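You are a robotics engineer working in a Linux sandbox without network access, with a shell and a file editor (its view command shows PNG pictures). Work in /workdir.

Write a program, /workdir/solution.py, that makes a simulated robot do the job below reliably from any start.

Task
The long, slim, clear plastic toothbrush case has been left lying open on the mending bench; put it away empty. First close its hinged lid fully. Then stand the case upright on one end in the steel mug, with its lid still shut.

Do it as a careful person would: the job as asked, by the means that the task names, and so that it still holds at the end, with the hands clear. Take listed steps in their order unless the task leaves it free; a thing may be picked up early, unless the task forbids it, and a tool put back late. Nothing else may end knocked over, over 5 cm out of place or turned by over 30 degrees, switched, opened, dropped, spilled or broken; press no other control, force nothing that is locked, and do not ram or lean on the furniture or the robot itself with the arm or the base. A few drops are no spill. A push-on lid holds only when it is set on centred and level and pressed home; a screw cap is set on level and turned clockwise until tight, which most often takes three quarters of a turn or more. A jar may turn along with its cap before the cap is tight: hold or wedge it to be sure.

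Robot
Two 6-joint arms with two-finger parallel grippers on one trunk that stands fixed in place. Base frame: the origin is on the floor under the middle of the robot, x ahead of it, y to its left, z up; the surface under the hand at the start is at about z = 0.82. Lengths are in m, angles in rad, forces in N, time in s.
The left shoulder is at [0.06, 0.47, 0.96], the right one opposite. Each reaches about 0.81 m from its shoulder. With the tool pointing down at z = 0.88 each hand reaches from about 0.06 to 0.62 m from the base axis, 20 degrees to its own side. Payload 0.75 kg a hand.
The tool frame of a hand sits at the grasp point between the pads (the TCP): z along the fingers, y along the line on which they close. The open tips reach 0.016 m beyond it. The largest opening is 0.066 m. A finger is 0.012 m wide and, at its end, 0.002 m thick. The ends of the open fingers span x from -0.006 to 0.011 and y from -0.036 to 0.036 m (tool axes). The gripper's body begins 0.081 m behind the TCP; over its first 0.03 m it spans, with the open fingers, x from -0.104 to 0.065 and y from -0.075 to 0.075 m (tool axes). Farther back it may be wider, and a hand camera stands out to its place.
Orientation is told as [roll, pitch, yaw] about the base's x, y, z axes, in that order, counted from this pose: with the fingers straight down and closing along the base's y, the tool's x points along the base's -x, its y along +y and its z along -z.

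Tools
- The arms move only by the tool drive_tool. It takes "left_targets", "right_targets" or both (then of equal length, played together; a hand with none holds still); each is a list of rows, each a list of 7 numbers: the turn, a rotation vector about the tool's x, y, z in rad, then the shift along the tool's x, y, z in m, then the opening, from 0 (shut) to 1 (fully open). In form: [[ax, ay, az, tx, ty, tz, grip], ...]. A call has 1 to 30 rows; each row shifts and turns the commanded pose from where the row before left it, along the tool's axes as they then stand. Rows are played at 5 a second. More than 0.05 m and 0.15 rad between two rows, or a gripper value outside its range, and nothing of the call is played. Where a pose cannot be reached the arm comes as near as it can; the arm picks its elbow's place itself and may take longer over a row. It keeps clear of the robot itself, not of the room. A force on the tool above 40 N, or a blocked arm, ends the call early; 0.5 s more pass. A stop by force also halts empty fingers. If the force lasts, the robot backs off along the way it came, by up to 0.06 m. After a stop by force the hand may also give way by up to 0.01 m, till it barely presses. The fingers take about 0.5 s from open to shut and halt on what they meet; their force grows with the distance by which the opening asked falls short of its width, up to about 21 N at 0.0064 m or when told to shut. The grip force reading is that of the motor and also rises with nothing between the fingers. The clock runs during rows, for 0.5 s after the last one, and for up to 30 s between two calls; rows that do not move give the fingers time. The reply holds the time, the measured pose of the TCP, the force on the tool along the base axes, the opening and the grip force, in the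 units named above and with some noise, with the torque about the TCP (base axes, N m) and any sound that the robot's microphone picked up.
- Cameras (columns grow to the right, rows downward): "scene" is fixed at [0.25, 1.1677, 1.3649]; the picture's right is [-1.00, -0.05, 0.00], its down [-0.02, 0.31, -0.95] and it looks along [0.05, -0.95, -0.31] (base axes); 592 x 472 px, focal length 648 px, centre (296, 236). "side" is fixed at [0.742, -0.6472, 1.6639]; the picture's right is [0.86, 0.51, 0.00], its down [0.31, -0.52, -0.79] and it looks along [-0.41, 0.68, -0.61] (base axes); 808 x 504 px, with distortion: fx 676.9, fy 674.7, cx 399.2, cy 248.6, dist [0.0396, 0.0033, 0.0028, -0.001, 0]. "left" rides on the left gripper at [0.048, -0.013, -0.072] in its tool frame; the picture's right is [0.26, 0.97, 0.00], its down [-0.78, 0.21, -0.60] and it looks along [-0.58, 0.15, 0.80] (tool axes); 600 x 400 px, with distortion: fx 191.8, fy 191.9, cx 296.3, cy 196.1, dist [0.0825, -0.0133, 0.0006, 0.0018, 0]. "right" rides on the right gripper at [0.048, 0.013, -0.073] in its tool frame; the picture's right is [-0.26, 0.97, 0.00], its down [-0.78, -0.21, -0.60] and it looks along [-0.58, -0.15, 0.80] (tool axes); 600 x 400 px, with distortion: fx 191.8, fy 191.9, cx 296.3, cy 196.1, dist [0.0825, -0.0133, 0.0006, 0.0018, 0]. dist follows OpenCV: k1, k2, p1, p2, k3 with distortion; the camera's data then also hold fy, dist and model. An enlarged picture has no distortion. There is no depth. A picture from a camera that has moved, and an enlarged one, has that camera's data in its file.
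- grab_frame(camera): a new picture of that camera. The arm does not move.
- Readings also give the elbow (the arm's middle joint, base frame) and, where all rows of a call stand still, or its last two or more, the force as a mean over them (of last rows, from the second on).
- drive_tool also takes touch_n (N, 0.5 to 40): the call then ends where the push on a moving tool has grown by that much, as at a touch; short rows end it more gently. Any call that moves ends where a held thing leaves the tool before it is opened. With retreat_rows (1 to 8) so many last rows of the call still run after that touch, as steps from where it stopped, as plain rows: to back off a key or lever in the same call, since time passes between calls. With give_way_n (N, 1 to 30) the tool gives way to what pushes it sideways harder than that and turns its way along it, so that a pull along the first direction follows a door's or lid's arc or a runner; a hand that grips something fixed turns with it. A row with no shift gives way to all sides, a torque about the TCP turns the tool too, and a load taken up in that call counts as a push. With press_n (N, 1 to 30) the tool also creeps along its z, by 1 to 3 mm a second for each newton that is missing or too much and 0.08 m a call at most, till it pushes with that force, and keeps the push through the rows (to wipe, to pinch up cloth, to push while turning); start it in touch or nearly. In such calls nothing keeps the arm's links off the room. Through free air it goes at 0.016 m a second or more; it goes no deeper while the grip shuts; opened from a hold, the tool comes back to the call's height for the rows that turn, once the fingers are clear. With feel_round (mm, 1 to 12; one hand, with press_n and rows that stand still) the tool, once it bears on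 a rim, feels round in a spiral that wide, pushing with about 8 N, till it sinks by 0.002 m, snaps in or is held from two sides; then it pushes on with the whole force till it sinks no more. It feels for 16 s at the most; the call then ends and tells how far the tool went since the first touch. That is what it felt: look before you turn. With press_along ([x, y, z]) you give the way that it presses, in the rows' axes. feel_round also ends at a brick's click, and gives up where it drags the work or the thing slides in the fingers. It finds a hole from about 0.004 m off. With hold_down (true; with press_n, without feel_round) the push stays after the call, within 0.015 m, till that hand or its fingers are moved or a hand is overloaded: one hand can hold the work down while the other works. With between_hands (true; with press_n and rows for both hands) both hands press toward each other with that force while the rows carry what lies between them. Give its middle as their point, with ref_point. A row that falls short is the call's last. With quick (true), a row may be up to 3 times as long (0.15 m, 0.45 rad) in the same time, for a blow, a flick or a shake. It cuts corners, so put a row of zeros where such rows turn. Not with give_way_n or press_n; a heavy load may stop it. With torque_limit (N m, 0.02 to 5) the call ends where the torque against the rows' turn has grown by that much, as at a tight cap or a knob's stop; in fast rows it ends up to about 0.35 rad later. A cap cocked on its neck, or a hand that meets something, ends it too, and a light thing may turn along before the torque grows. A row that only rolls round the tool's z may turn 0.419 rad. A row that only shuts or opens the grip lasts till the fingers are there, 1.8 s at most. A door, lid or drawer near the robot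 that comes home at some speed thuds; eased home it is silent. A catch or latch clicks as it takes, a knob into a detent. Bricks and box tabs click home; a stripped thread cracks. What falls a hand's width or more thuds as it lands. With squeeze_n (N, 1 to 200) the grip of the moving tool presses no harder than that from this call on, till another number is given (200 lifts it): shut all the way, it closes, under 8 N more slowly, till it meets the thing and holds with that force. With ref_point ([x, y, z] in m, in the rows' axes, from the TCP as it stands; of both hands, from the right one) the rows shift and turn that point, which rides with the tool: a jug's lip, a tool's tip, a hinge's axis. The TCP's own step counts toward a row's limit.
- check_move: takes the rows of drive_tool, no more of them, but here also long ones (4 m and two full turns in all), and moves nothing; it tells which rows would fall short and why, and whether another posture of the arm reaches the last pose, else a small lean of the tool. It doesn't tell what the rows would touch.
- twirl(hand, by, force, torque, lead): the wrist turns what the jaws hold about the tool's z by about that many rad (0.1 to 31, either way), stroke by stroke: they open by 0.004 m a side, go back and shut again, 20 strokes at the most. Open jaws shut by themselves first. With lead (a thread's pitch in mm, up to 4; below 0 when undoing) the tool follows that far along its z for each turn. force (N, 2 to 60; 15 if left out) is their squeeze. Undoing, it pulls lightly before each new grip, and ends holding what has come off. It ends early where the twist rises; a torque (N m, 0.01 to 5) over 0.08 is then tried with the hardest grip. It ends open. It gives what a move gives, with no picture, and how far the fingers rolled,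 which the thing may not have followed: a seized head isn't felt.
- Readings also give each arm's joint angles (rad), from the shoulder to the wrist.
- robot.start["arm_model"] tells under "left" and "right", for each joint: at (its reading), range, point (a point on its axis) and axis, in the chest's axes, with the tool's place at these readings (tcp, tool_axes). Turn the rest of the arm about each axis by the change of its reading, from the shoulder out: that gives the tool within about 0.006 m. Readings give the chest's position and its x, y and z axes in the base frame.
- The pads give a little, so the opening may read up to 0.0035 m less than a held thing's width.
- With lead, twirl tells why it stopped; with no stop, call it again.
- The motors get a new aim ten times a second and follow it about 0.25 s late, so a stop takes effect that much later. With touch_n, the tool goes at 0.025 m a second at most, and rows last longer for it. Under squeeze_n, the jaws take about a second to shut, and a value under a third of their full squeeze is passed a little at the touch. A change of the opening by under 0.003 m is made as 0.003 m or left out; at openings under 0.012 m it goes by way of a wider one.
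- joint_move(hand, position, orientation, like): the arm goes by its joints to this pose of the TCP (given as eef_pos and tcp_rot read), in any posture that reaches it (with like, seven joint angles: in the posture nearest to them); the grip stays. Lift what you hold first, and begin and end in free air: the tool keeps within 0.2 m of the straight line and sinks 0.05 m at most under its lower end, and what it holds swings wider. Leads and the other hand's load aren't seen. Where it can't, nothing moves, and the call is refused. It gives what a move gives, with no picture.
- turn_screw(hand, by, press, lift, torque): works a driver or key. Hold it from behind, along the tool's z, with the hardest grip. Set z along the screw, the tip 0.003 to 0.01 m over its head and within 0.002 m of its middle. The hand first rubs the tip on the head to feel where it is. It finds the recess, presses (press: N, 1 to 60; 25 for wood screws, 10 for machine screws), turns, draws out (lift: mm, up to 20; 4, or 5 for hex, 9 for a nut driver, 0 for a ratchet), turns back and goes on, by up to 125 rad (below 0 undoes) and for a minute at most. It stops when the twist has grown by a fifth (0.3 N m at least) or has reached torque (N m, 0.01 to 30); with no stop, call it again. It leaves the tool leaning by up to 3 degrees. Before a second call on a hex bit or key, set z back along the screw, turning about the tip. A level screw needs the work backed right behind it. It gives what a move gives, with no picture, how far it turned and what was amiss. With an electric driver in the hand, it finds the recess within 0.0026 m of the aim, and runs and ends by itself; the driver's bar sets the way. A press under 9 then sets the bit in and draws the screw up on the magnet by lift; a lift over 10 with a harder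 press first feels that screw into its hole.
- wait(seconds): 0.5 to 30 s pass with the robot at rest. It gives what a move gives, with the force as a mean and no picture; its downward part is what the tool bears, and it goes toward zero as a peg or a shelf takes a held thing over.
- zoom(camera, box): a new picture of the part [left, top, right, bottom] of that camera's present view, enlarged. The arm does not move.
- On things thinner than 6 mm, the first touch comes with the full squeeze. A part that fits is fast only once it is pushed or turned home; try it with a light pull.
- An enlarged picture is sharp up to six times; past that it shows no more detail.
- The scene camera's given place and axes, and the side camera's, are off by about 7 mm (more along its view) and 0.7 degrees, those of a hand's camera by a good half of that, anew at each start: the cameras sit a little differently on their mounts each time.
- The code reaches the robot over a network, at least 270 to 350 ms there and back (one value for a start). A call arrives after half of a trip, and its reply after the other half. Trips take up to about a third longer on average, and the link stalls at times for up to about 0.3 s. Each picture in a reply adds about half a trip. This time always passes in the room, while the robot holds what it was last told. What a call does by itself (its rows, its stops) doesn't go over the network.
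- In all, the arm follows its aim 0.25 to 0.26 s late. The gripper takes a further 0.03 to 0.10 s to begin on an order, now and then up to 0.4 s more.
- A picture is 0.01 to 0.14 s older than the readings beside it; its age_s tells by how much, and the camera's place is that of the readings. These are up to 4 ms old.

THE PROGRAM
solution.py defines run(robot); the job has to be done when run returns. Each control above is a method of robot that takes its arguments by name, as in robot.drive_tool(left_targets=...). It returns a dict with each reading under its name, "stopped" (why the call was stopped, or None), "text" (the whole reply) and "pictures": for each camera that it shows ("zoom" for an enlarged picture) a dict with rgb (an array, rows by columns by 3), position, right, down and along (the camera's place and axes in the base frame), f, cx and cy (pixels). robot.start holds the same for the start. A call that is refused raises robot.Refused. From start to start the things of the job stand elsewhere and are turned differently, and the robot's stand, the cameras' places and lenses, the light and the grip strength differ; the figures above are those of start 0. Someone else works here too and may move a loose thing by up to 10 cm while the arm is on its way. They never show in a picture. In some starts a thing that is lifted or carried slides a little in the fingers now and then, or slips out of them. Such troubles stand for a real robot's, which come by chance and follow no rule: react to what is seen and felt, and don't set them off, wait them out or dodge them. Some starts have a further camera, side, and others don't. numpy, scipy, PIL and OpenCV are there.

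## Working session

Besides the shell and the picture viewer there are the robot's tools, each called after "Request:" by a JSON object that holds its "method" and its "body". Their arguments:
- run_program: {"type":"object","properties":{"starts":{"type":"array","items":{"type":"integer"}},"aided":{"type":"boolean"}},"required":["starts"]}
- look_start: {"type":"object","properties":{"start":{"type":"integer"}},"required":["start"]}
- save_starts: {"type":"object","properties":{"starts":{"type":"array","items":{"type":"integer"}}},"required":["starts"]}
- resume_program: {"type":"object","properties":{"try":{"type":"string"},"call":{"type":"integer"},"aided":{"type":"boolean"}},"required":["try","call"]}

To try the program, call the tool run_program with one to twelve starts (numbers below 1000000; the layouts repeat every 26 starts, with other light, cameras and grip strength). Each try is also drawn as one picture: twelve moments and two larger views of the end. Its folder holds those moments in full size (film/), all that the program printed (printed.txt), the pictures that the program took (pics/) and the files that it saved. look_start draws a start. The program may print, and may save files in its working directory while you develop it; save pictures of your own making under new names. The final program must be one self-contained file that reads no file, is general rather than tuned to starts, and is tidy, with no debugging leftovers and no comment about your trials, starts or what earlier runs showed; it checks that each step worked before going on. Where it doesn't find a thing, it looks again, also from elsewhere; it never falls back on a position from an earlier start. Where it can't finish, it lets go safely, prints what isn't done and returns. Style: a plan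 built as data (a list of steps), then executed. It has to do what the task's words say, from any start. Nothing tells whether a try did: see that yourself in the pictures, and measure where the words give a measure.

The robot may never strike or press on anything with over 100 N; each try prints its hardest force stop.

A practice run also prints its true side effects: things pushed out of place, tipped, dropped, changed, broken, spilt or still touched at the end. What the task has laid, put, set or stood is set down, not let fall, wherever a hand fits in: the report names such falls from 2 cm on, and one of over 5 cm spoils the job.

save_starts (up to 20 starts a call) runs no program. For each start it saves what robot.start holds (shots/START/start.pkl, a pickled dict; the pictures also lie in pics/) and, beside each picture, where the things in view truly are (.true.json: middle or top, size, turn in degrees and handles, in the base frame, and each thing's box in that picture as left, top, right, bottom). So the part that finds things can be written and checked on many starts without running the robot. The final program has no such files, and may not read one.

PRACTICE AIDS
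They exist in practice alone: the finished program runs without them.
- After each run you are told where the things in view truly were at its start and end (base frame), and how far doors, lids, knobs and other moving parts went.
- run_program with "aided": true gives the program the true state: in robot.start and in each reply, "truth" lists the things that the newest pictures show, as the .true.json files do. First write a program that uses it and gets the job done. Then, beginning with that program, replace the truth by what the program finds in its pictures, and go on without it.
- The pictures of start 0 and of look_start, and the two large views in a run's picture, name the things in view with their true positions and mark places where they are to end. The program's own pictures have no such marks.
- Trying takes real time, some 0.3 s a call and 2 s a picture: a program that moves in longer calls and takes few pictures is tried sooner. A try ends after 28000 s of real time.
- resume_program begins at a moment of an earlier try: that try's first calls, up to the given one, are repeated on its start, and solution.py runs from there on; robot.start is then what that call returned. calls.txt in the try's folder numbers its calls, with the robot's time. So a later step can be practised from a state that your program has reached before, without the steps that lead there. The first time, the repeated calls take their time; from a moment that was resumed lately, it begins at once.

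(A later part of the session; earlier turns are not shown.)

```bash
cd /workdir; cut -c1-200 runs/013_start1/trace.txt | sed -n '1,400p' | awk '/^TAKE/{f=1} f' | head -130
```

```text
TAKE
   79.9 r 13 [210 -299 1139] lag [0 1 -1] F [6 6 8] w 0.0 | [362 -109 831] y87.0 t0 lid -0.0 mug [389 315] 
   84.0 l 16 [371 -37 900] lag [-0 1 0] F [-14 17 0] w 0.0655 | [362 -109 831] y87.0 t0 lid -0.0 mug [389 315] 
 #14 track 0.98 0.367 -0.107 z+8 y-90 op0 b22 r-1 p-2
   86.0 l 2 [367 -49 886] lag [0 -0 1] F [4 -3 6] w 0.0655 | [362 -109 831] y87.0 t0 lid -0.0 mug [389 315] 
 #15 track 1.00 0.366 -0.105 z+7 y-90 op0 b22 r-2 p-2
   87.9 l 2 [365 -58 867] lag [-1 -1 -0] F [-13 20 1] w 0.0655 | [362 -109 831] y87.0 t0 lid -0.0 mug [389 315] 
 #16 track 0.99 0.365 -0.104 z+7 y-90 op0 b22 r-3 p-2
   89.8 l 2 [364 -67 851] lag [-1 -1 1] F [-12 19 3] w 0.0655 | [362 -109 831] y87.0 t0 lid -0.0 mug [389 315] 
 #17 track 0.89 0.365 -0.103 z+8 y-91 op0 b22 r-5 p-2
   91.5 l 1 [363 -65 846] lag [-2 0 -5] F [15 -21 -4] w 0.0655 | [362 -109 831] y87.0 t0 lid -0.0 mug [389 315] 
   93.2 l 1 [362 -65 846] lag [-3 0 -5] F [14 -19 -1] w 0.0351 | [359 -109 831] y89.0 t0 lid -0.0 mug [389 315] 
   95.6 l 4 [363 -65 885] lag [0 0 -0] F [-9 12 -2] w 0.0 | [360 -106 831] y87.0 t0 lid -0.0 mug [389 315] ['stopped in row 4 (left hand): the held thing left the tool; the commanded pose is now the m
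SETBACK stopped in row 4 (left hand): the held thing left the tool; the commanded pose is now the measured one
   97.2 l 1 [363 -65 886] lag [0 0 1] F [-11 13 -4] w 0.016 | [360 -106 831] y87.0 t0 lid -0.0 mug [389 315] 
   98.9 l 4 [365 -41 960] lag [2 -1 11] F [3 -5 -6] w 0.016 | [360 -106 831] y87.0 t0 lid -0.0 mug [389 315] 
LOCATE
   102.8 l 15 [207 303 1142] lag [-3 3 2] F [6 -6 8] w 0.0 | [360 -106 831] y87.0 t0 lid -0.0 mug [389 315] 
   105.9 r 11 [364 -163 947] lag [-0 -1 -2] F [-12 -9 -2] w 0.0659 | [360 -106 831] y87.0 t0 lid -0.0 mug [389 315] 
 #18 find_case 0.97 0.362 -0.112 z-6 y-94 op0 b22 r-2 p-3 1.7s
RELAY
TAKE
   111.3 r 11 [212 -298 1135] lag [2 2 -5] F [6 7 7] w 0.0 | [360 -106 831] y87.0 t0 lid -0.0 mug [389 315] 
   115.5 l 16 [372 -40 920] lag [4 -1 17] F [-13 17 -0] w 0.0659 | [360 -106 831] y87.0 t0 lid -0.0 mug [389 315] 
 #19 track 0.99 0.364 -0.105 z+8 y-91 op0 b22 r-0 p-2
   117.3 l 1 [368 -35 921] lag [3 -3 10] F [16 -20 -0] w 0.0659 | [360 -106 831] y87.0 t0 lid -0.0 mug [389 315] 
 #20 track 0.99 0.363 -0.105 z+8 y-91 op0 b22 r-2 p-2
   119.4 l 3 [365 -50 902] lag [1 -3 17] F [-12 19 0] w 0.0659 | [360 -106 831] y87.0 t0 lid -0.0 mug [389 315] 
 #21 track 0.99 0.362 -0.104 z+7 y-91 op0 b22 r-4 p-2
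   121.1 l 1 [363 -49 900] lag [1 -3 15] F [12 -15 0] w 0.0659 | [360 -106 831] y87.0 t0 lid -0.0 mug [389 315] 
 #22 track 1.00 0.362 -0.103 z+7 y-91 op0 b22 r-3 p-2
   122.8 l 1 [364 -48 898] lag [1 -3 14] F [14 -19 -1] w 0.0659 | [360 -106 831] y87.0 t0 lid -0.0 mug [389 315] 
 #23 track 1.00 0.362 -0.103 z+8 y-91 op0 b22 r-3 p-2
   124.8 l 2 [365 -59 886] lag [2 -4 18] F [-12 18 1] w 0.0659 | [360 -106 831] y87.0 t0 lid -0.0 mug [389 315] 
 #24 track 1.00 0.361 -0.102 z+7 y-91 op0 b22 r-5 p-2
   126.5 l 1 [364 -60 886] lag [2 -5 18] F [9 -14 -1] w 0.0659 | [360 -106 831] y87.0 t0 lid -0.0 mug [389 315] 
 #25 track 1.00 0.362 -0.103 z+7 y-91 op0 b22 r-5 p-2
   128.2 l 1 [364 -59 885] lag [2 -4 18] F [2 -2 -3] w 0.0659 | [360 -106 831] y87.0 t0 lid -0.0 mug [389 315] 
 #26 track 1.00 0.362 -0.103 z+7 y-91 op0 b22 r-4 p-2
   130.1 l 2 [364 -69 868] lag [2 -4 18] F [-14 20 1] w 0.0659 | [360 -106 831] y87.0 t0 lid -0.0 mug [389 315] 
 #27 track 0.99 0.361 -0.102 z+8 y-90 op0 b22 r-7 p-2
   131.8 l 1 [363 -68 865] lag [2 -4 15] F [14 -19 -2] w 0.0659 | [360 -106 831] y87.0 t0 lid -0.0 mug [389 315] 
 #28 track 0.99 0.362 -0.102 z+8 y-91 op0 b22 r-5 p-2
   133.6 l 1 [363 -68 866] lag [1 -4 15] F [-11 14 -2] w 0.0659 | [360 -106 831] y87.0 t0 lid -0.0 mug [389 315] 
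 #29 track 1.00 0.361 -0.101 z+7 y-91 op0 b22 r-5 p-2
   135.4 l 1 [363 -68 866] lag [2 -5 16] F [0 -2 -1] w 0.0659 | [360 -106 831] y87.0 t0 lid -0.0 mug [389 315] 
   137.2 l 1 [363 -68 866] lag [1 -4 16] F [-7 8 -0] w 0.0351 | [359 -106 831] y87.0 t0 lid -0.0 mug [389 315] 
   138.9 l 4 [362 -66 899] lag [1 -3 8] F [-0 -0 -9] w 0.0351 | [360 -103 863] y87.0 t1 lid 0.0 mug [389 315] 
RECHECK
 #33 find_mug 1.56 [0.381 0.317 0.908] 0.2s
ERECT
   146.6 l 21 [369 161 1084] lag [-3 2 12] F [1 -1 4] w 0.0347 | [402 174 1054] y169.0 t91 lid 0.0 mug [389 315] 
 #34 fit_held 0.91 end moved [7 -1 -1] 0.1s
AIM
   149.3 l 6 [353 335 1083] lag [-2 -0 5] F [6 -14 4] w 0.0351 | [386 352 1052] y108.0 t90 lid 0.0 mug [389 315] 
 #35 fit_rim 0.79 [0.378 0.308 0.9  ] 0.1s
   151.7 l 4 [354 294 1066] lag [-3 2 5] F [-5 12 -5] w 0.0351 | [387 311 1035] y104.0 t90 lid 0.0 mug [389 315] 
 #36 fit_rim 0.62 [0.377 0.311 0.904] 0.1s
   153.4 l 1 [353 296 1058] lag [-2 0 6] F [-2 -2 6] w 0.0351 | [387 312 1027] y106.0 t90 lid 0.0 mug [389 315] 
 #37 fit_rim 0.65 [0.378 0.311 0.9  ] 0.1s
   155.1 l 1 [355 297 1053] lag [-1 2 5] F [-1 -2 6] w 0.0351 | [389 313 1022] y108.0 t90 lid 0.0 mug [389 315] 
 #38 fit_rim 0.66 [0.379 0.312 0.9  ] 0.1s
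LOWER
   156.9 l 1 [356 298 1049] lag [-1 2 5] F [-1 -3 7] w 0.0351 | [390 314 1018] y109.0 t90 lid 0.0 mug [389 315] 
   158.4 l 3 [356 298 1038] lag [-1 2 6] F [2 -2 7] w 0.0351 | [390 314 1007] y112.0 t90 lid 0.0 mug [389 315] 
   160.1 l 4 [356 299 1082] lag [-1 2 3] F [1 0 -10] w 0.0351 | [389 316 1051] y104.0 t90 lid 0.0 mug [389 315] 
SETBACK the case did not reach the mug's floor
RECHECK
 #42 find_mug 1.53 [0.381 0.314 0.908] 0.2s
ERECT
   164.7 l 5 [392 157 1089] lag [-4 2 10] F [-7 18 -6] w 0.0351 | [422 174 1057] y108.0 t90 lid 0.0 mug [389 315] 
 #43 fit_held 0.91 end moved [-0 1 6] 0.1s
AIM
   167.7 l 7 [354 338 1080] lag [-3 2 3] F [6 -12 2] w 0.0351 | [392 352 1051] y-173.0 t93 lid -0.0 mug [389 315] 
 #44 fit_rim 0.79 [0.377 0.31  0.904] 0.1s
   170.1 l 4 [347 301 1068] lag [-4 2 5] F [-4 13 -5] w 0.0351 | [386 313 1039] y-175.0 t93 lid -0.0 mug [389 315] 
 #45 fit_rim 0.67 [0.377 0.311 0.9  ] 0.1s
   172.0 l 2 [349 300 1051] lag [-3 0 5] F [-0 -2 8] w 0.0351 | [388 312 1023] y-175.0 t93 lid -0.0 mug [389 315] 
 #46 fit_rim 0.67 [0.377 0.312 0.9  ] 0.1s
   173.8 l 1 [350 301 1051] lag [-2 0 5] F [2 -8 2] w 0.0351 | [388 313 1022] y-173.0 t93 lid -0.0 mug [389 315] 
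 #47 fit_rim 0.68 [0.377 0.312 0.9  ] 0.1s
LOWER
   175.4 l 1 [350 302 1048] lag [-2 1 5] F [-0 -2 7] w 0.0351 | [389 313 1019] y-175.0 t93 lid -0.0 mug [389 315] 
   176.9 l 3 [350 301 1035] lag [-2 0 5] F [-1 -2 7] w 0.0351 | [389 312 1007] y-174.0 t93 lid -0.0 mug [389 315] 
   178.0 l 1 [350 301 1029] lag [-1 -0 5] F [-0 -2 7] w 0.0351 | [390 311 1001] y-174.0 t93 lid -0.0 mug [389 315] 
   179.9 l 5 [350 303 1079] lag [-2 2 2] F [2 0 -11] w 0.0351 | [388 316 1050] y-170.0 t93 lid -0.0 mug [389 315] 
SETBACK the case did not reach the mug's floor
RECHECK
 #51 find_mug 1.75 [0.381 0.314 0.908] 0.2s
ERECT
   184.3 l 5 [364 158 1087] lag [-3 3 10] F [-5 15 -5] w 0.0351 | [399 170 1056] y122.0 t90 lid -0.0 mug [389 315] 
 #52 fit_held 0.93 end moved [1 0 6] 0.1s
AIM
   187.3 l 7 [355 336 1081] lag [-2 -1 4] F [5 -12 2] w 0.0351 | [394 349 1052] y-173.0 t93 lid 0.0 mug [389 315] 
 #53 fit_rim 0.79 [0.376 0.31  0.904] 0.1s
   189.7 l 4 [348 300 1068] lag [-3 1 5] F [-3 13 -3] w 0.0351 | [386 312 1036] y138.0 t91 lid 0.0 mug [389 315] 
 #54 fit_rim 0.69 [0.375 0.312 0.904] 0.1s
   191.7 l 2 [347 300 1056] lag [-2 -1 6] F [-0 -1 7] w 0.0351 | [386 311 1024] y141.0 t91 lid 0.0 mug [389 315] 
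 #55 fit_rim 0.69 [0.378 0.313 0.896] 0.1s
   193.6 l 1 [351 303 1048] lag [-1 1 6] F [-1 -2 8] w 0.0351 | [390 313 1016] y142.0 t91 lid 0.0 mug [389 315] 
 #56 fit_rim 0.70 [0.375 0.314 0.904] 0.1s
LOWER
   195.3 l 1 [346 303 1048] lag [-3 0 3] F [5 -7 -6] w 0.0351 | [385 314 1016] y140.0 t90 lid 0.0 mug [389 315] 
   196.8 l 3 [347 301 1039] lag [-2 -2 5] F [-0 -2 7] w 0.0351 | [386 311 1007] y135.0 t90 lid 0.0 mug [389 315] 
   198.6 l 4 [346 303 1080] lag [-3 -0 3] F [2 1 -10] w 0.0351 | [384 315 1048] y150.0 t91 lid 0.0 mug [389 315] 
SETBACK the case did not reach the mug's floor
RECHECK
SETBACK the case will not go in, held as it is
   203.6 l 21 [363 -69 922] lag [3 -5 20] F [-13 19 -2] w 0.0351 | [364 -110 885] y88.0 t3 lid 0.0 mug [389 315] 
   204.9 l 2 [363 -69 910] lag [4 -4 18] F [5 -6 6] w 0.0351 | [364 -109 873] y88.0 t3 lid 0.0 mug [389 315] 
   206.2 l 1 [363 -68 909] lag [4 -4 17] F [-3 3 3] w 0.0511 | [368 -108 831] y83.0 t0 lid -0.0 mug [389 315] 
   207.9 l 4 [363 -45 968] lag [4 0 11] F [-1 1 -9] w 0.0511 | [368 -108 831] y83.0 t0 lid -0.0 mug [389 315] 
SURVEY
   211.8 l 15 [205 300 1142] lag [-5 0 2] F [5 -7 9] w 0.0 | [368 -108 831] y83.0 t0 lid -0.0 mug [389 315] 
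 #60 find_case 0.80 0.304 -0.152 z-39 y-94 op0 b22 r-6 p-3 1.7s
 #60 find_case 0.97 0.391 -0.119 z-15 y-99 op0 b22 r-5 p-0 1.5s
 #60 find_case 0.95 0.352 -0.154 z-4 y-100 op0 b22 r-5 p-4 1.5s
 #60 find_case 0.98 0.356 -0.112 z-4 y-97 op0 b22 r-1 p1 1.6s
 #60 find_mug 2.24 [0.375 0.311 0.908] 0.2s
LOCATE
   223.8 r 11 [349 -170 946] lag [-0 1 -3] F [-11 -9 -1] w 0.0659 | [368 -108 831] y83.0 t0 lid -0.0 mug [389 315] 
 #61 find_case 0.94 0.373 -0.116 z-6 y-99 op0 b22 r1 p-3 1.7s
RELAY
TAKE
   229.3 r 11 [213 -299 1137] lag [3 1 -3] F [8 8 7] w 0.0 | [368 -108 831] y83.0 t0 lid -0.0 mug [389 315] 
   233.7 l 17 [386 -47 920] lag [2 -3 17] F [-16 19 -1] w 0.0659 | [368 -108 831] y83.0 t0 lid -0.0 mug [389 315] 
 #62 track 0.99 0.373 -0.108 z+8 y-95 op0 b22 r1 p-2
   235.6 l 2 [382 -38 921] lag [3 -3 10] F [18 -20 -0] w 0.0659 | [368 -108 831] y83.0 t0 lid -0.0 mug [389 315] 
 #63 track 0.99 0.372 -0.106 z+8 y-95 op0 b22 r-1 p-2
   237.7 l 3 [380 -53 902] lag [3 -4 16] F [-14 19 1] w 0.0659 | [368 -108 831] y83.0 t0 lid -0.0 mug [389 315] 
```

```bash
cd /workdir; cut -c1-200 runs/013_start4/trace.txt | awk '/^TAKE/{f=1} f' | head -150
```

```text
TAKE
   71.3 r 14 [211 -299 1138] lag [1 1 -1] F [6 5 6] w 0.0 | [404 -88 831] y78.0 t0 lid -0.0 mug [340 215] 
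   75.4 l 16 [423 -13 900] lag [1 1 1] F [-16 16 -1] w 0.0656 | [404 -88 831] y78.0 t0 lid -0.0 mug [340 215] 
 #14 track 0.90 0.407 -0.081 z-1 y-103 op0 b22 r-0 p-0
   77.4 l 2 [420 -25 878] lag [-1 -1 1] F [-19 20 -0] w 0.0656 | [404 -88 831] y78.0 t0 lid -0.0 mug [340 215] 
 #15 track 0.91 0.408 -0.080 z+0 y-103 op0 b22 r-1 p-0
   79.3 l 2 [419 -34 860] lag [-0 -0 0] F [-18 18 2] w 0.0656 | [404 -88 831] y78.0 t0 lid -0.0 mug [340 215] 
 #16 track 0.92 0.407 -0.080 z+0 y-103 op0 b22 r-3 p-0
   81.2 l 2 [416 -42 844] lag [-0 1 1] F [-16 19 2] w 0.0656 | [404 -88 831] y78.0 t0 lid -0.0 mug [340 215] 
 #17 track 0.79 0.407 -0.078 z+2 y-103 op0 b22 r-7 p-0
   82.8 l 1 [414 -40 840] lag [-2 1 -5] F [21 -23 -3] w 0.0656 | [404 -88 831] y78.0 t0 lid -0.0 mug [340 215] 
   84.1 l 1 [414 -40 840] lag [-2 1 -5] F [17 -17 1] w 0.0352 | [401 -88 832] y78.0 t1 lid -0.0 mug [340 215] 
   85.8 l 4 [415 -41 879] lag [-0 0 -6] F [-2 2 -9] w 0.0352 | [403 -86 843] y77.0 t0 lid 0.0 mug [340 215] 
RECHECK
 #21 find_mug 0.88 [0.339 0.212 0.908] 0.2s
ERECT
   93.3 l 21 [350 113 1078] lag [-1 0 -0] F [1 -3 4] w 0.0352 | [383 108 1041] y143.0 t92 lid 0.0 mug [340 215] 
 #22 fit_held -0.06 end moved [13 -0 -35] 0.0s
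   96.6 l 9 [321 349 1076] lag [1 -1 -2] F [3 -12 5] w 0.0352 | [356 347 1039] y150.0 t92 lid 0.0 mug [340 215] 
 #23 fit_held -0.32 end moved [4 -1 -33] 0.1s
   98.6 l 2 [272 345 1076] lag [1 0 -2] F [6 -10 4] w 0.0352 | [304 340 1035] y47.0 t87 lid 0.0 mug [340 215] 
 #24 fit_held 0.34 end moved [18 0 -24] 0.1s
AIM
   101.1 l 5 [348 244 1077] lag [-1 1 -1] F [-6 10 -5] w 0.0352 | [376 239 1032] y23.0 t83 lid 0.0 mug [340 215] 
 #25 fit_rim 0.70 [0.341 0.226 0.9  ] 0.2s
   103.3 l 3 [340 225 1060] lag [-0 -1 -0] F [2 1 4] w 0.0352 | [367 218 1014] y22.0 t83 lid 0.0 mug [340 215] 
 #26 fit_rim 0.78 [0.34  0.228 0.908] 0.1s
   105.2 l 1 [338 228 1054] lag [-1 -0 -1] F [1 -3 5] w 0.0352 | [365 221 1008] y22.0 t83 lid 0.0 mug [340 215] 
 #27 fit_rim 0.81 [0.342 0.227 0.904] 0.1s
LOWER
   107.1 l 2 [342 226 1051] lag [1 -0 3] F [-2 -2 10] w 0.0352 | [369 219 1005] y28.0 t84 lid -0.0 mug [342 214] 
   108.5 l 3 [341 228 1035] lag [0 1 -1] F [-1 -2 7] w 0.0348 | [374 220 990] y64.0 t89 lid 0.0 mug [362 213] 
   109.6 l 1 [341 227 1028] lag [0 0 -1] F [-0 -1 6] w 0.0348 | [373 220 983] y59.0 t88 lid 0.0 mug [364 214] 
   110.9 l 2 [341 228 1022] lag [0 1 -2] F [0 -2 7] w 0.0348 | [373 220 977] y59.0 t88 lid 0.0 mug [364 214] 
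   112.1 l 2 [341 228 1016] lag [0 1 -1] F [0 -3 7] w 0.0348 | [373 220 971] y58.0 t88 lid 0.0 mug [364 214] 
   113.4 l 2 [341 228 1008] lag [0 1 -1] F [-0 -2 7] w 0.0348 | [373 220 963] y57.0 t88 lid 0.0 mug [364 214] 
   114.7 l 2 [341 228 996] lag [0 1 -2] F [-1 -3 5] w 0.0348 | [373 220 950] y58.0 t88 lid 0.0 mug [364 214] 
   116.2 l 3 [341 227 980] lag [0 0 -1] F [-1 -3 7] w 0.0348 | [372 218 934] y53.0 t88 lid 0.0 mug [364 214] 
 #28 fit_rim 0.22 [0.356 0.231 0.9  ] 0.1s
   119.6 l 9 [342 226 1076] lag [1 -1 -3] F [1 -1 -10] w 0.0348 | [374 221 1032] y57.0 t88 lid 0.0 mug [364 214] 
SETBACK the mug is not where it was
RECHECK
 #32 find_mug 0.73 [0.369 0.218 0.908] 0.2s
ERECT
   123.7 l 4 [386 121 1077] lag [-1 2 -1] F [-5 15 -5] w 0.0348 | [418 118 1034] y68.0 t89 lid 0.0 mug [364 214] 
 #33 fit_held 0.02 end moved [15 2 -27] 0.0s
   127.0 l 9 [342 354 1077] lag [0 -1 -1] F [4 -11 5] w 0.0348 | [376 352 1034] y64.0 t89 lid 0.0 mug [364 214] 
 #34 fit_held -0.07 end moved [16 0 -27] 0.1s
   128.9 l 2 [294 346 1077] lag [1 -0 -1] F [7 -9 4] w 0.0348 | [328 343 1034] y61.0 t88 lid 0.0 mug [364 214] 
 #35 fit_held 0.05 end moved [-6 0 -40] 0.1s
AIM
   131.4 l 5 [377 251 1077] lag [-0 1 -1] F [-8 10 -4] w 0.0348 | [410 248 1034] y66.0 t89 lid 0.0 mug [364 214] 
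 #36 fit_rim 0.89 [0.364 0.225 0.904] 0.1s
   133.6 l 3 [363 224 1063] lag [-0 -1 -1] F [-4 12 -4] w 0.0348 | [395 220 1020] y68.0 t89 lid 0.0 mug [364 214] 
 #37 fit_rim 0.73 [0.365 0.227 0.908] 0.1s
   135.3 l 1 [364 226 1054] lag [0 -1 -1] F [0 -2 6] w 0.0348 | [397 222 1011] y64.0 t89 lid 0.0 mug [364 214] 
 #38 fit_rim 0.80 [0.366 0.226 0.904] 0.1s
LOWER
   137.1 l 2 [366 226 1049] lag [1 -0 2] F [-1 -3 10] w 0.0348 | [399 221 1005] y71.0 t89 lid 0.0 mug [365 214] 
   138.6 l 3 [366 226 1036] lag [2 -0 1] F [-0 -3 6] w 0.0352 | [405 223 996] y177.0 t97 lid -0.0 mug [386 217] 
   139.9 l 2 [366 226 1028] lag [1 0 -2] F [-1 -2 6] w 0.0352 | [403 223 987] y176.0 t96 lid -0.0 mug [387 218] 
   140.9 l 1 [366 226 1025] lag [1 0 2] F [-2 -2 10] w 0.0352 | [404 223 985] y178.0 t96 lid -0.0 mug [388 218] 
   142.0 l 1 [368 226 1024] lag [3 -0 7] F [-3 -2 15] w 0.035 | [405 222 984] y-179.0 t96 lid -0.0 mug [390 218] 
   144.1 l 6 [366 226 1075] lag [1 0 -3] F [1 1 -10] w 0.035 | [404 225 1035] y178.0 t95 lid 0.0 mug [387 209] 
SETBACK the case did not reach the mug's floor
RECHECK
 #42 find_mug 1.14 [0.39  0.212 0.908] 0.2s
ERECT
   148.4 l 5 [409 114 1077] lag [-0 -0 -1] F [-6 16 -5] w 0.0352 | [444 112 1036] y161.0 t93 lid -0.0 mug [387 209] 
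 #43 fit_held -0.40 end moved [-6 0 -40] 0.0s
   150.3 l 2 [418 74 1077] lag [-0 -1 -1] F [-7 19 -6] w 0.0352 | [453 73 1036] y162.0 t93 lid -0.0 mug [387 209] 
 #44 fit_held -0.06 end moved [-3 1 -34] 0.0s
   152.1 l 2 [369 63 1073] lag [0 -1 -5] F [9 -19 1] w 0.0352 | [404 62 1032] y158.0 t93 lid -0.0 mug [387 209] 
 #45 fit_held -0.26 end moved [-4 0 -34] 0.1s
AIM
   155.1 l 7 [399 242 1076] lag [1 -2 -3] F [6 -14 3] w 0.0352 | [435 241 1034] y167.0 t93 lid 0.0 mug [387 209] 
 #46 fit_rim 0.90 [0.387 0.22  0.904] 0.1s
   157.4 l 3 [387 219 1064] lag [1 -0 -1] F [-5 12 -4] w 0.0352 | [419 216 1019] y67.0 t89 lid 0.0 mug [387 209] 
 #47 fit_rim 0.77 [0.388 0.22  0.904] 0.1s
   159.3 l 2 [387 218 1051] lag [0 -1 -0] F [-1 -3 8] w 0.0352 | [420 215 1005] y63.0 t89 lid 0.0 mug [387 209] 
 #48 fit_rim 0.77 [0.389 0.22  0.904] 0.1s
LOWER
   161.0 l 1 [390 220 1050] lag [2 -0 3] F [-1 -4 11] w 0.0352 | [423 217 1005] y73.0 t89 lid 0.0 mug [389 209] 
   162.5 l 3 [390 220 1036] lag [2 -0 0] F [0 -2 6] w 0.035 | [428 218 993] y177.0 t96 lid -0.0 mug [411 212] 
   163.7 l 2 [389 220 1028] lag [1 0 -2] F [0 -3 7] w 0.035 | [427 218 985] y175.0 t96 lid -0.0 mug [413 212] 
   165.0 l 2 [390 220 1026] lag [2 0 3] F [-1 -2 10] w 0.035 | [428 218 984] y176.0 t96 lid -0.0 mug [414 212] 
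   166.1 l 1 [391 220 1026] lag [3 0 8] F [1 -4 15] w 0.035 | [429 217 983] y175.0 t96 lid -0.0 mug [414 212] 
   168.1 l 6 [389 220 1075] lag [1 -0 -3] F [1 1 -9] w 0.0348 | [426 219 1033] y176.0 t95 lid 0.0 mug [387 208] 
SETBACK the case did not reach the mug's floor
RECHECK
SETBACK the case will not go in, held as it is
   173.0 l 20 [433 -2 874] lag [4 -1 5] F [-11 10 3] w 0.0352 | [420 -56 840] y78.0 t5 lid -0.0 mug [387 208] 
   174.3 l 2 [434 -2 873] lag [5 -2 13] F [3 -1 15] w 0.0352 | [420 -56 839] y78.0 t5 lid -0.0 mug [387 208] 
   176.0 l 1 [434 -2 873] lag [5 -2 13] F [-10 9 -2] w 0.0512 | [421 -56 839] y78.0 t5 lid -0.0 mug [387 208] 
   177.7 l 4 [437 24 918] lag [2 0 -4] F [-2 1 -8] w 0.0512 | [421 -56 839] y78.0 t5 lid -0.0 mug [387 208] 
SURVEY
   181.9 l 16 [211 299 1139] lag [1 -1 -1] F [6 -7 8] w 0.0 | [421 -56 839] y78.0 t5 lid -0.0 mug [387 208] 
 #52 find_case 0.91 0.444 -0.045 z-1 y-102 op0 b22 r-4 p-4 1.7s
 #52 find_case 0.37 0.404 0.212 z+11 y-116 op0 b22 r-6 p-2 2.3s
 #52 find_case 0.19 0.406 -0.149 z-23 y89 op120 b22 r-1 p1 2.3s
 #52 find_case 0.81 0.414 -0.052 z+24 y-103 op0 b22 r-8 p3 1.9s
 #52 find_mug 1.87 [0.381 0.206 0.908] 0.2s
LOCATE
   196.2 r 13 [432 -102 944] lag [1 0 1] F [-14 -12 -2] w 0.066 | [421 -56 839] y78.0 t5 lid -0.0 mug [387 208] 
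 #53 find_case 0.76 0.425 -0.063 z+6 y-99 op0 b22 r-5 p-4 1.8s
RELAY
TAKE
   202.2 r 13 [210 -300 1139] lag [0 1 -1] F [5 6 6] w 0.0 | [421 -56 839] y78.0 t5 lid -0.0 mug [387 208] 
   206.2 l 16 [439 10 904] lag [3 0 1] F [-17 16 -1] w 0.066 | [421 -56 839] y78.0 t5 lid -0.0 mug [387 208] 
 #54 track 0.84 0.421 -0.055 z+9 y-103 op0 b22 r-2 p-4
   208.1 l 2 [435 -0 887] lag [1 -1 1] F [-18 18 -2] w 0.066 | [421 -56 839] y78.0 t5 lid -0.0 mug [387 208] 
 #55 track 0.87 0.422 -0.051 z+9 y-103 op0 b22 r-4 p-5
   210.0 l 2 [435 -6 870] lag [2 -1 1] F [-16 16 1] w 0.066 | [421 -56 839] y78.0 t5 lid -0.0 mug [387 208] 
 #56 track 0.93 0.422 -0.049 z+9 y-103 op0 b22 r-6 p-5
   211.9 l 2 [432 -13 853] lag [2 -1 1] F [-17 17 2] w 0.066 | [421 -56 839] y78.0 t5 lid -0.0 mug [387 208] 
 #57 track 0.82 0.422 -0.048 z+11 y-103 op0 b22 r-7 p-5
   213.6 l 1 [433 -14 855] lag [2 -3 1] F [-10 9 -3] w 0.066 | [421 -56 839] y78.0 t5 lid -0.0 mug [387 208] 
   215.4 l 1 [432 -14 856] lag [1 -3 3] F [2 -2 0] w 0.035 | [420 -57 840] y77.0 t5 lid -0.0 mug [387 208] 
   217.1 l 4 [431 -12 888] lag [0 -1 -6] F [-2 1 -10] w 0.035 | [420 -54 872] y78.0 t4 lid -0.0 mug [387 208] 
RECHECK
 #61 find_mug 1.09 [0.387 0.203 0.908] 0.2s
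ERECT
   224.6 l 21 [394 102 1073] lag [0 -0 -0] F [1 -3 6] w 0.0352 | [410 97 1040] y150.0 t93 lid -0.0 mug [387 208] 
 #62 fit_held 0.94 end moved [6 1 -6] 0.1s
AIM
   227.2 l 5 [383 232 1077] lag [1 -2 -2] F [6 -14 1] w 0.0352 | [399 226 1043] y129.0 t91 lid -0.0 mug [387 208] 
 #63 fit_rim 0.70 [0.388 0.22  0.904] 0.1s
   229.2 l 2 [374 219 1062] lag [-0 0 -3] F [-4 13 -4] w 0.0352 | [390 212 1028] y120.0 t91 lid -0.0 mug [387 208] 
 #64 fit_rim 0.69 [0.389 0.22  0.904] 0.1s
   231.1 l 2 [375 218 1051] lag [0 -1 -1] F [-0 -3 6] w 0.0352 | [391 211 1017] y126.0 t91 lid -0.0 mug [387 208] 
 #65 fit_rim 0.71 [0.389 0.22  0.908] 0.1s
LOWER
   232.8 l 1 [375 218 1050] lag [1 -1 -1] F [-1 -1 5] w 0.0352 | [391 211 1016] y126.0 t91 lid -0.0 mug [387 208] 
   234.2 l 3 [376 218 1038] lag [1 -1 -2] F [0 -3 6] w 0.0352 | [392 210 1004] y126.0 t91 lid -0.0 mug [387 208] 
   235.5 l 2 [376 217 1032] lag [1 -1 -2] F [0 -2 6] w 0.0352 | [392 210 997] y124.0 t91 lid -0.0 mug [387 208] 
   236.8 l 2 [376 218 1026] lag [1 -1 -2] F [-0 -2 7] w 0.0352 | [392 210 992] y124.0 t91 lid -0.0 mug [387 208] 
   238.1 l 2 [376 218 1020] lag [1 -1 -2] F [-0 -3 6] w 0.0352 | [392 210 985] y125.0 t91 lid -0.0 mug [387 208] 
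   239.3 l 2 [376 218 1012] lag [1 -1 -1] F [0 -3 6] w 0.0352 | [392 210 977] y123.0 t91 lid -0.0 mug [387 208] 
   240.8 l 3 [376 217 1000] lag [2 -1 -2] F [-0 -2 6] w 0.0352 | [392 209 965] y123.0 t91 lid -0.0 mug [387 208] 
   242.3 l 3 [376 217 984] lag [1 -1 -2] F [-0 -3 6] w 0.0352 | [391 209 949] y116.0 t91 lid -0.0 mug [387 208] 
 #66 fit_rim 0.69 [0.393 0.22  0.908] 0.1s
   244.4 l 2 [385 217 979] lag [2 -2 -1] F [-8 10 0] w 0.0352 | [398 209 943] y43.0 t87 lid -0.0 mug [387 208] 
   245.6 l 2 [385 218 971] lag [2 -1 -2] F [-0 -2 6] w 0.0352 | [398 209 931] y39.0 t87 lid -0.0 mug [387 208] 
   246.7 l 1 [385 219 966] lag [2 -0 -2] F [0 -3 6] w 0.0352 | [398 210 926] y38.0 t87 lid -0.0 mug [387 208] 
   247.8 l 1 [385 218 962] lag [2 -0 -1] F [-1 -4 6] w 0.0352 | [398 210 922] y39.0 t87 lid -0.0 mug [387 208] 
   248.8 l 1 [387 217 962] lag [4 -1 4] F [-2 -3 12] w 0.0352 | [400 209 922] y42.0 t88 lid -0.0 mug [387 208] 
   249.9 l 1 [387 217 961] lag [4 -2 9] F [-0 -3 16] w 0.0352 | [401 208 922] y41.0 t88 lid 0.0 mug [387 208] 
RELEASE
   251.3 l 1 [385 218 952] lag [3 -1 -1] F [1 -3 5] w 0.042 | [398 206 921] y99.0 t90 lid -0.0 mug [387 208] 
   253.4 l 1 [385 218 951] lag [3 -1 -1] F [-0 2 -1] w 0.066 | [398 205 921] y-82.0 t90 lid 0.0 mug [387 208] 
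```

```bash
cd /workdir; cut -c1-220 runs/013_start3/trace.txt | head -150
```

```text
UNFOLD
   3.3 l 1 [211 298 1136] lag [-0 -0 -0] F [-0 -4 2] w 0.0 | [411 9 831] y18.0 t0 lid 110.0 mug [454 338] 
   7.0 r 1 [210 -298 1136] lag [-0 0 -1] F [6 7 8] w 0.0 | [411 9 831] y18.0 t0 lid 110.0 mug [454 338] 
SURVEY
 #3 find_case 0.75 0.415 0.043 z+13 y28 op116 b22 r-6 p-4 2.3s
 #3 find_case 0.93 0.427 0.021 z-24 y19 op109 b22 r-1 p-1 1.7s
 #3 find_case 0.99 0.435 -0.000 z+4 y16 op103 b22 r-1 p-2 1.7s
 #3 find_case 0.99 0.430 0.008 z-1 y18 op104 b22 r-3 p-0 1.8s
 #3 find_mug 1.74 [0.471 0.344 0.908] 0.2s
LOCATE
   21.0 r 14 [352 -18 924] lag [-0 -0 1] F [-9 -16 -1] w 0.0656 | [411 9 831] y18.0 t0 lid 110.0 mug [454 338] 
 #4 find_case 0.50 0.406 0.046 z-12 y-160 op104 b11 r-15 p-0 2.8s
   25.7 r 2 [328 17 911] lag [0 -1 -0] F [-6 -18 -2] w 0.0656 | [411 9 831] y18.0 t0 lid 110.0 mug [454 338] 
 #5 find_case 0.25 0.502 0.059 z-33 y-160 op133 b11 r-17 p-2 2.7s
SETBACK the case is not where it was
   30.1 r 1 [328 18 911] lag [0 0 0] F [-5 -14 -1] w 0.0656 | [411 9 831] y18.0 t0 lid 110.0 mug [454 338] 
   31.8 r 4 [307 11 973] lag [-1 0 -4] F [0 -1 -9] w 0.0656 | [411 9 831] y18.0 t0 lid 110.0 mug [454 338] 
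SURVEY
   35.3 r 13 [210 -299 1139] lag [-1 1 -1] F [1 7 7] w 0.0 | [411 9 831] y18.0 t0 lid 110.0 mug [454 338] 
 #9 find_case 0.72 0.414 0.025 z-2 y29 op0 b22 r4 p-5 2.2s
 #9 find_case 0.83 0.419 0.006 z-5 y20 op89 b11 r-14 p0 1.7s
 #9 find_case 0.92 0.454 -0.039 z-21 y17 op76 b11 r-13 p-4 1.6s
 #9 find_case 0.87 0.448 -0.018 z-31 y19 op49 b11 r-13 p-1 1.7s
 #9 find_mug 1.77 [0.471 0.347 0.908] 0.2s
LOCATE
   48.7 r 14 [398 -57 931] lag [-1 -1 1] F [-12 -15 -2] w 0.0659 | [411 9 831] y18.0 t0 lid 110.0 mug [454 338] 
 #10 find_case 0.32 0.653 -0.028 z-2 y-88 op172 b11 r-16 p0 2.6s
SETBACK the case is not where it was
   52.9 r 1 [400 -55 931] lag [1 2 1] F [-12 -13 -2] w 0.0659 | [411 9 831] y18.0 t0 lid 110.0 mug [454 338] 
   54.6 r 4 [389 -59 996] lag [-1 -0 -3] F [-1 -1 -8] w 0.0659 | [411 9 831] y18.0 t0 lid 110.0 mug [454 338] 
SURVEY
   57.9 r 12 [210 -299 1140] lag [-0 1 -0] F [4 5 9] w 0.0 | [411 9 831] y18.0 t0 lid 110.0 mug [454 338] 
 #14 find_case 0.72 0.414 0.025 z-3 y28 op0 b22 r3 p-5 1.9s
 #14 find_case 0.84 0.419 0.006 z-5 y20 op89 b11 r-13 p0 1.5s
 #14 find_case 0.92 0.454 -0.038 z-20 y17 op76 b11 r-13 p-4 1.5s
 #14 find_case 0.87 0.447 -0.016 z-28 y19 op49 b11 r-12 p-1 1.5s
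 #14 find_mug 1.61 [0.471 0.347 0.908] 0.2s
LOCATE
   70.5 r 14 [364 -15 930] lag [-1 0 1] F [-11 -18 -3] w 0.0659 | [411 9 831] y18.0 t0 lid 110.0 mug [454 338] 
 #15 find_case 0.76 0.420 0.006 z-6 y20 op86 b11 r-15 p0 1.8s
FOLD
   74.3 r 2 [358 16 910] lag [-2 -1 1] F [-13 -24 -4] w 0.0659 | [411 9 831] y18.0 t0 lid 110.0 mug [454 338] 
 #16 track 0.64 0.416 0.008 z+4 y20 op79 b11 r-12 p1
   76.3 r 2 [360 5 917] lag [-1 -1 -4] F [13 22 1] w 0.0659 | [411 9 831] y18.0 t0 lid 110.0 mug [454 338] 
 #17 track 0.76 0.416 0.009 z+5 y20 op79 b11 r-11 p1
   78.4 r 3 [364 10 894] lag [-0 -1 0] F [1 4 7] w 0.0659 | [411 9 831] y18.0 t0 lid 110.0 mug [454 338] 
 #18 track 0.69 0.415 0.010 z+5 y20 op79 b11 r-9 p1
   80.3 r 2 [366 14 881] lag [0 -1 -0] F [2 4 5] w 0.0659 | [411 9 831] y18.0 t0 lid 110.0 mug [454 338] 
 #19 track 0.67 0.415 0.010 z+5 y20 op80 b11 r-9 p1
   82.2 r 2 [367 19 870] lag [1 1 2] F [-6 -12 2] w 0.0659 | [411 9 831] y18.0 t0 lid 110.0 mug [454 338] 
 #20 track 0.64 0.415 0.011 z+6 y20 op80 b11 r-7 p1
   84.3 r 2 [367 13 865] lag [-1 -1 -5] F [13 19 -4] w 0.0659 | [411 9 831] y18.0 t0 lid 110.0 mug [454 338] 
   85.8 r 1 [369 14 875] lag [1 -0 5] F [6 8 -0] w 0.0083 | [414 1 838] y18.0 t17 lid 69.9 mug [454 338] 
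SETBACK the fingers did not close on the case
   87.0 r 1 [369 14 875] lag [1 -0 5] F [2 4 -2] w 0.0243 | [414 -3 834] y18.0 t12 lid 70.5 mug [454 338] 
   88.8 r 4 [366 -6 932] lag [0 -2 -5] F [-1 -1 -9] w 0.0243 | [392 -14 868] y21.0 t23 lid 70.6 mug [454 338] 
LOCATE
   90.5 r 4 [359 -9 948] lag [-1 0 0] F [-12 -20 -5] w 0.0654 | [384 -40 882] y24.0 t33 lid 70.7 mug [454 338] 
 #21 find_case 0.23 0.412 -0.056 z-9 y41 op56 b22 r0 p0 2.7s
SETBACK the case is not where it was
   94.9 r 1 [359 -8 948] lag [-1 1 1] F [-8 -15 -4] w 0.0654 | [384 -40 882] y23.0 t33 lid 70.7 mug [454 338] 
   96.6 r 4 [351 -13 1010] lag [-1 -1 -6] F [-7 -14 -9] w 0.0654 | [334 -60 847] y23.0 t8 lid 70.9 mug [454 338] 
SURVEY
   100.0 r 13 [209 -298 1140] lag [-1 2 -0] F [4 6 8] w 0.0 | [335 -64 831] y17.0 t0 lid 70.7 mug [454 338] 
 #25 find_case 0.14 0.620 0.158 z+12 y-53 op86 b11 r-7 p4 2.1s
 #25 find_case 0.51 0.359 -0.057 z-12 y20 op62 b11 r-0 p1 2.4s
 #25 find_case 0.69 0.381 -0.084 z-9 y-169 op34 b11 r-6 p-1 2.3s
 #25 find_case 0.74 0.378 -0.097 z-33 y16 op66 b11 r-6 p1 2.5s
 #25 find_mug 1.69 [0.471 0.344 0.908] 0.2s
LOCATE
   114.9 r 11 [321 -114 948] lag [-1 -1 1] F [-8 -12 -2] w 0.0656 | [335 -64 831] y17.0 t0 lid 70.7 mug [454 338] 
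 #26 find_case 0.25 0.681 -0.013 z-17 y93 op143 b22 r3 p1 2.4s
SETBACK the case is not where it was
   119.0 r 1 [322 -112 948] lag [0 1 1] F [-7 -10 -0] w 0.0656 | [335 -64 831] y17.0 t0 lid 70.7 mug [454 338] 
   120.6 r 4 [312 -115 1014] lag [-2 0 -3] F [0 -1 -9] w 0.0656 | [335 -64 831] y17.0 t0 lid 70.7 mug [454 338] 
SURVEY
   123.5 r 9 [209 -302 1139] lag [-1 -1 -1] F [6 6 7] w 0.0 | [335 -64 831] y17.0 t0 lid 70.7 mug [454 338] 
 #30 find_case 0.11 0.638 0.164 z+19 y117 op117 b11 r-16 p-3 2.1s
 #30 find_case 0.19 0.358 -0.048 z-9 y30 op0 b22 r-1 p1 2.2s
 #30 find_case 0.68 0.381 -0.085 z-10 y-169 op34 b11 r-6 p-2 2.3s
 #30 find_case 0.74 0.378 -0.096 z-32 y16 op66 b11 r-6 p1 2.4s
 #30 find_mug 1.75 [0.471 0.344 0.908] 0.2s
   137.2 l 6 [210 449 1140] lag [0 -1 0] F [2 -4 12] w 0.0 | [335 -64 831] y17.0 t0 lid 70.7 mug [454 338] 
   140.0 l 6 [209 299 1140] lag [-1 -1 0] F [-6 6 -10] w 0.0 | [335 -64 831] y17.0 t0 lid 70.7 mug [454 338] 
 #31 find_case 0.38 0.580 0.469 z+14 y-95 op82 b11 r-7 p-1 2.2s
 #31 find_mug 2.73 [0.471 0.344 0.908] 0.2s
   144.4 r 6 [209 -449 1139] lag [-1 1 -1] F [2 3 8] w 0.0 | [335 -64 831] y17.0 t0 lid 70.7 mug [454 338] 
   147.1 r 6 [209 -301 1139] lag [-1 -1 -1] F [-2 -7 -9] w 0.0 | [335 -64 831] y17.0 t0 lid 70.7 mug [454 338] 
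 #32 find_case 0.32 0.649 -0.070 z-14 y88 op131 b22 r-1 p-0 2.2s
 #32 find_mug 2.73 [0.471 0.344 0.908] 0.2s
   151.9 l 7 [208 101 1139] lag [-1 1 -1] F [-2 16 -13] w 0.0 | [335 -64 831] y17.0 t0 lid 70.7 mug [454 338] 
   154.8 l 7 [210 298 1140] lag [-0 -2 -0] F [-0 -7 10] w 0.0 | [335 -64 831] y17.0 t0 lid 70.7 mug [454 338] 
 #33 find_case 0.89 0.405 -0.101 z-35 y15 op57 b11 r-6 p-0 1.5s
 #33 find_mug 3.31 [0.471 0.344 0.908] 0.2s
LOCATE
   159.7 r 11 [346 -117 948] lag [-2 -0 1] F [-10 -12 -2] w 0.0659 | [335 -64 831] y17.0 t0 lid 70.7 mug [454 338] 
 #34 find_case 0.03 0.677 -0.057 z-15 y91 op141 b22 r2 p1 2.1s
SETBACK the case is not where it was
   163.5 r 1 [348 -115 948] lag [-0 1 1] F [-8 -10 -2] w 0.0659 | [335 -64 831] y17.0 t0 lid 70.7 mug [454 338] 
   165.2 r 4 [338 -118 1014] lag [-3 1 -2] F [0 -1 -9] w 0.0659 | [335 -64 831] y17.0 t0 lid 70.7 mug [454 338] 
SURVEY
   167.9 r 9 [210 -300 1139] lag [-0 0 -1] F [6 6 8] w 0.0 | [335 -64 831] y17.0 t0 lid 70.7 mug [454 338] 
 #38 find_case 0.08 0.637 0.166 z+21 y116 op118 b11 r-16 p-3 2.3s
 #38 find_case 0.17 0.357 -0.048 z-11 y31 op0 b22 r-1 p0 2.4s
 #38 find_case 0.69 0.382 -0.085 z-10 y-169 op34 b11 r-6 p-2 2.4s
 #38 find_case 0.74 0.378 -0.097 z-33 y16 op66 b11 r-6 p1 2.5s
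 #38 find_mug 1.59 [0.471 0.344 0.908] 0.2s
   182.2 l 6 [210 448 1140] lag [-0 -2 -0] F [2 -3 10] w 0.0 | [335 -64 831] y17.0 t0 lid 70.7 mug [454 338] 
   184.9 l 6 [209 300 1139] lag [-1 0 -1] F [-2 8 -10] w 0.0 | [335 -64 831] y17.0 t0 lid 70.7 mug [454 338] 
 #39 find_case 0.40 0.579 0.468 z+15 y-94 op81 b11 r-7 p-1 2.0s
 #39 find_mug 2.51 [0.471 0.344 0.908] 0.2s
   189.1 r 6 [208 -449 1139] lag [-2 1 -1] F [2 2 8] w 0.0 | [335 -64 831] y17.0 t0 lid 70.7 mug [454 338] 
   191.8 r 6 [208 -300 1139] lag [-2 -0 -1] F [-2 -6 -10] w 0.0 | [335 -64 831] y17.0 t0 lid 70.7 mug [454 338] 
 #40 find_case 0.29 0.649 -0.066 z-13 y89 op129 b22 r-1 p-0 2.6s
 #40 find_mug 2.51 [0.471 0.344 0.908] 0.3s
   196.9 l 7 [209 101 1140] lag [-1 1 0] F [-1 16 -12] w 0.0 | [335 -64 831] y17.0 t0 lid 70.7 mug [454 338] 
   200.0 l 7 [208 299 1140] lag [-2 -1 1] F [1 -8 11] w 0.0 | [335 -64 831] y17.0 t0 lid 70.7 mug [454 338] 
 #41 find_case 0.89 0.404 -0.101 z-34 y15 op57 b11 r-6 p-0 1.8s
 #41 find_mug 3.18 [0.471 0.344 0.908] 0.3s
   204.4 r 7 [208 -102 1139] lag [-2 -2 -1] F [-1 -14 -11] w 0.0 | [335 -64 831] y17.0 t0 lid 70.7 mug [454 338] 
   207.3 r 7 [209 -299 1138] lag [-1 1 -1] F [1 6 9] w 0.0 | [335 -64 831] y17.0 t0 lid 70.7 mug [454 338] 
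 #42 find_case 0.53 0.345 -0.068 z-8 y19 op71 b22 r-1 p1 2.5s
 #42 find_mug 3.30 [0.471 0.344 0.908] 0.3s
   213.0 l 10 [210 548 1139] lag [-0 -2 -1] F [-5 -5 -11] w 0.0 | [335 -64 831] y17.0 t0 lid 70.7 mug [454 338] 
   216.5 l 10 [210 300 1140] lag [0 -0 -0] F [-2 7 -11] w 0.0 | [335 -64 831] y17.0 t0 lid 70.7 mug [454 338] 
 #43 find_case 0.21 0.483 0.414 z+2 y44 op73 b11 r-6 p-1 2.6s
 #43 find_mug 3.30 [0.471 0.344 0.908] 0.4s
   222.4 r 10 [208 -550 1139] lag [-2 0 -1] F [-4 4 -10] w 0.0 | [335 -64 831] y17.0 t0 lid 70.7 mug [454 338] 
   225.9 r 10 [209 -301 1139] lag [-1 -1 -1] F [-1 -7 -9] w 0.0 | [335 -64 831] y17.0 t0 lid 70.7 mug [454 338] 
 #44 find_case 0.14 0.611 -0.238 z-4 y148 op80 b11 r-7 p-1 2.1s
 #44 find_mug 3.30 [0.471 0.344 0.908] 0.4s
   230.7 l 7 [210 250 1140] lag [-0 -0 -0] F [2 9 -10] w 0.0 | [335 -64 831] y17.0 t0 lid 70.7 mug [454 338] 
   233.5 l 7 [209 299 1139] lag [-1 -1 -1] F [1 -8 9] w 0.0 | [335 -64 831] y17.0 t0 lid 70.7 mug [454 338] 
 #45 find_case 0.35 0.611 -0.301 z+15 y-69 op129 b11 r-15 p5 2.2s
 #45 find_mug 3.87 [0.474 0.344 0.908] 0.4s
   238.4 r 7 [209 -251 1138] lag [-1 -1 -2] F [2 -9 -9] w 0.0 | [335 -64 831] y17.0 t0 lid 70.7 mug [454 338] 
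   241.3 r 7 [209 -299 1139] lag [-1 1 -1] F [1 8 8] w 0.0 | [335 -64 831] y17.0 t0 lid 70.7 mug [454 338] 
 #46 find_case 0.07 0.624 0.092 z+18 y-166 op89 b11 r-8 p-1 2.6s
 #46 find_mug 3.80 [0.474 0.344 0.908] 0.5s
LOCATE
   247.7 r 11 [289 -87 947] lag [-0 -0 0] F [-8 -13 -2] w 0.0659 | [335 -64 831] y17.0 t0 lid 70.7 mug [454 338] 
 #47 find_case 0.71 0.376 -0.058 z-20 y19 op72 b11 r-6 p3 2.8s
   252.5 r 2 [320 -78 922] lag [-1 -1 1] F [-9 -13 -0] w 0.0659 | [335 -64 831] y17.0 t0 lid 70.7 mug [454 338] 
 #48 find_case 0.74 0.378 -0.059 z-27 y19 op73 b11 r-5 p1 2.7s
FOLD
SETBACK no arm can close the lid
   257.3 r 1 [322 -76 922] lag [1 1 1] F [-4 -8 1] w 0.0659 | [335 -64 831] y17.0 t0 lid 70.7 mug [454 338] 
   259.0 r 4 [311 -80 988] lag [-2 -0 -2] F [-1 -1 -8] w 0.0659 | [335 -64 831] y17.0 t0 lid 70.7 mug [454 338] 
LOCATE
   260.6 r 3 [323 -79 915] lag [0 -1 0] F [1 3 6] w 0.0659 | [335 -64 831] y17.0 t0 lid 70.7 mug [454 338] 
```

```bash
cd /workdir; cat tv.py t2.py lg.py t4.py
```

```text
from lg import *
import time,sys
exec(''.join(open('src/'+f).read() for f in('a_geom.py','c_see.py')))
np.set_printoptions(precision=3,suppress=True,linewidth=200)
class A:
    def __init__(s,e):
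        r,h=e['reading'],e['cam']; s.opening=r[h+'_grip_width']
        s.pose=Pose(r[h+'_eef_pos'],Rotation.from_euler('xyz',r[h+'_tcp_rot']).as_matrix()@TOOL_DOWN)
def view(e):
    v=View(e['pic'],A(e) if e['cam'] in('left','right') else None); p=e['pic']; im=bgr(e)
    if p.get('dist') is not None:
        im=cv2.undistort(im,np.array([[p['f'],0,p['cx']],[0,p['fy'],p['cy']],[0,0,1]]),np.array(p['dist']),None,np.array([[p['f'],0,p['cx']],[0,p['f'],p['cy']],[0,0,1]]))
    v.im=im; return v
def maps(v):
    im=v.im.copy().astype(float); im[...,0]+=120*v.clear; im[...,1]+=40*v.wood; im[~v.seen]=im[~v.seen]*0.8+[0,0,50]
    return np.clip(im,0,255).astype(np.uint8)
def draw(v,frames,shapes,im,k=1):
    part,pts,n=silhouette(v,frames,shapes)
    if not len(part): return
    px=v.project(Pose.stack(frames)[part].place(pts[:,None])[:,0]); off,hit=nearest_steps(v,px,n,2)
    for p,h in zip(px,hit): cv2.circle(im,tuple(int(x) for x in np.clip(((p+.5)*k-.5)*8,-1e5,1e5)),8,(0,int(255*min(1,2*h)),int(255*min(1,2-2*h))),-1,cv2.LINE_AA,3)
def dcase(v,c,im=None):
    if im is None: im=v.im.copy();im[~v.seen]=im[~v.seen]*0.8+[0,0,50]
    draw(v,c.parts(),[rounded_box(c.bottom),rounded_box(c.flap)],im); return im
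def tcase(e):
    c=e['T']['toothbrush travel case'];return Case(*c['centre'][:2],c['yaw']*DEG,e['T']['travel case lid']['now']*DEG)
def tmug(e):
    m=e['T']['steel mug']; return np.array(m['centre'][:2])+0.023*rz(m['yaw']*DEG)[:2,0]
def show(c): return '%.3f %.3f z%+.0f y%.0f op%.0f b%d r%.0f p%.0f'%(c.x,c.y,1000*(c.z-TABLE),wrap(c.yaw)/DEG,c.opening/DEG,c.bottom*1000,c.roll/DEG,c.pitch/DEG)
def shots(starts):
    import json
    for s in starts:
        st=pickle.load(open(f'shots/{s}/start.pkl','rb')); T={}
        for f in glob.glob(f'shots/{s}/pics/*.true.json'):
            for t in json.load(open(f))['things']: T[t['name']]=t
        for cam,p in st['pictures'].items(): yield dict(run='shot_%d'%s,tag='start',cam=cam,pic=p,T=T,reading=st)
from tv import *
ims=[];lab=[]
for e in load(sys.argv[1]):
    if not e['zoom']: continue
    v=view(e); g=Pose(*e['grip']); tool=A(e).pose; im=v.im.copy(); im[~v.seen]=im[~v.seen]*0.8+[0,0,50]
    if e['tag']=='erect':
        a,g2=fit_held(v,tool,g); draw(v,[tool@g2.inverse()],[rounded_box(.033)],im)
    else:
        a,r=fit_rim(v,e['rim'],0.04)
        for p in v.project(r+0.034*rz(np.arange(0,360,10)*DEG)[:,:,0]): cv2.circle(im,tuple(map(int,p)),1,(0,255,0),-1)
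        for p in v.project((tool@g.inverse()).place(rounded_box(.033))): cv2.circle(im,tuple(map(int,np.clip(p,-1e4,1e4))),2,(255,0,255),-1)
    ims.append(im[:,100:500]); lab.append('%s %d %s %.2f'%(e['run'][4:],e['i'],e['tag'],a))
mont(ims[:20],'v/a.png',5,0.8,lab)
import pickle,glob,cv2,numpy as np
from mont import mont
def load(pat):
    out=[]
    for d in sorted(glob.glob('runs/'+pat)):
        try: L=pickle.load(open(d+'/log.pkl','rb'))
        except Exception: continue
        for i,e in enumerate(L): e['run']=d[5:];e['i']=i;out.append(e)
    return out
def bgr(e): return np.ascontiguousarray(e['pic']['rgb'][...,::-1])
from tv import *
ims=[];lab=[]
for e in load(sys.argv[1]):
    if e['tag'] not in sys.argv[2].split(','): continue
    v=view(e); a,c=fit_case(v,Case(**e['case']),0.014,4*DEG*(e['case']['opening']>0))
    if a>float(sys.argv[3]): continue
    ims.append(dcase(v,c)[:290,120:480]); lab.append('%s %d %s %.2f '%(e['run'][9:],e['i'],e['tag'],a)+show(c)[12:])
mont(ims[:16],'v/b.png',4,1,lab)
```

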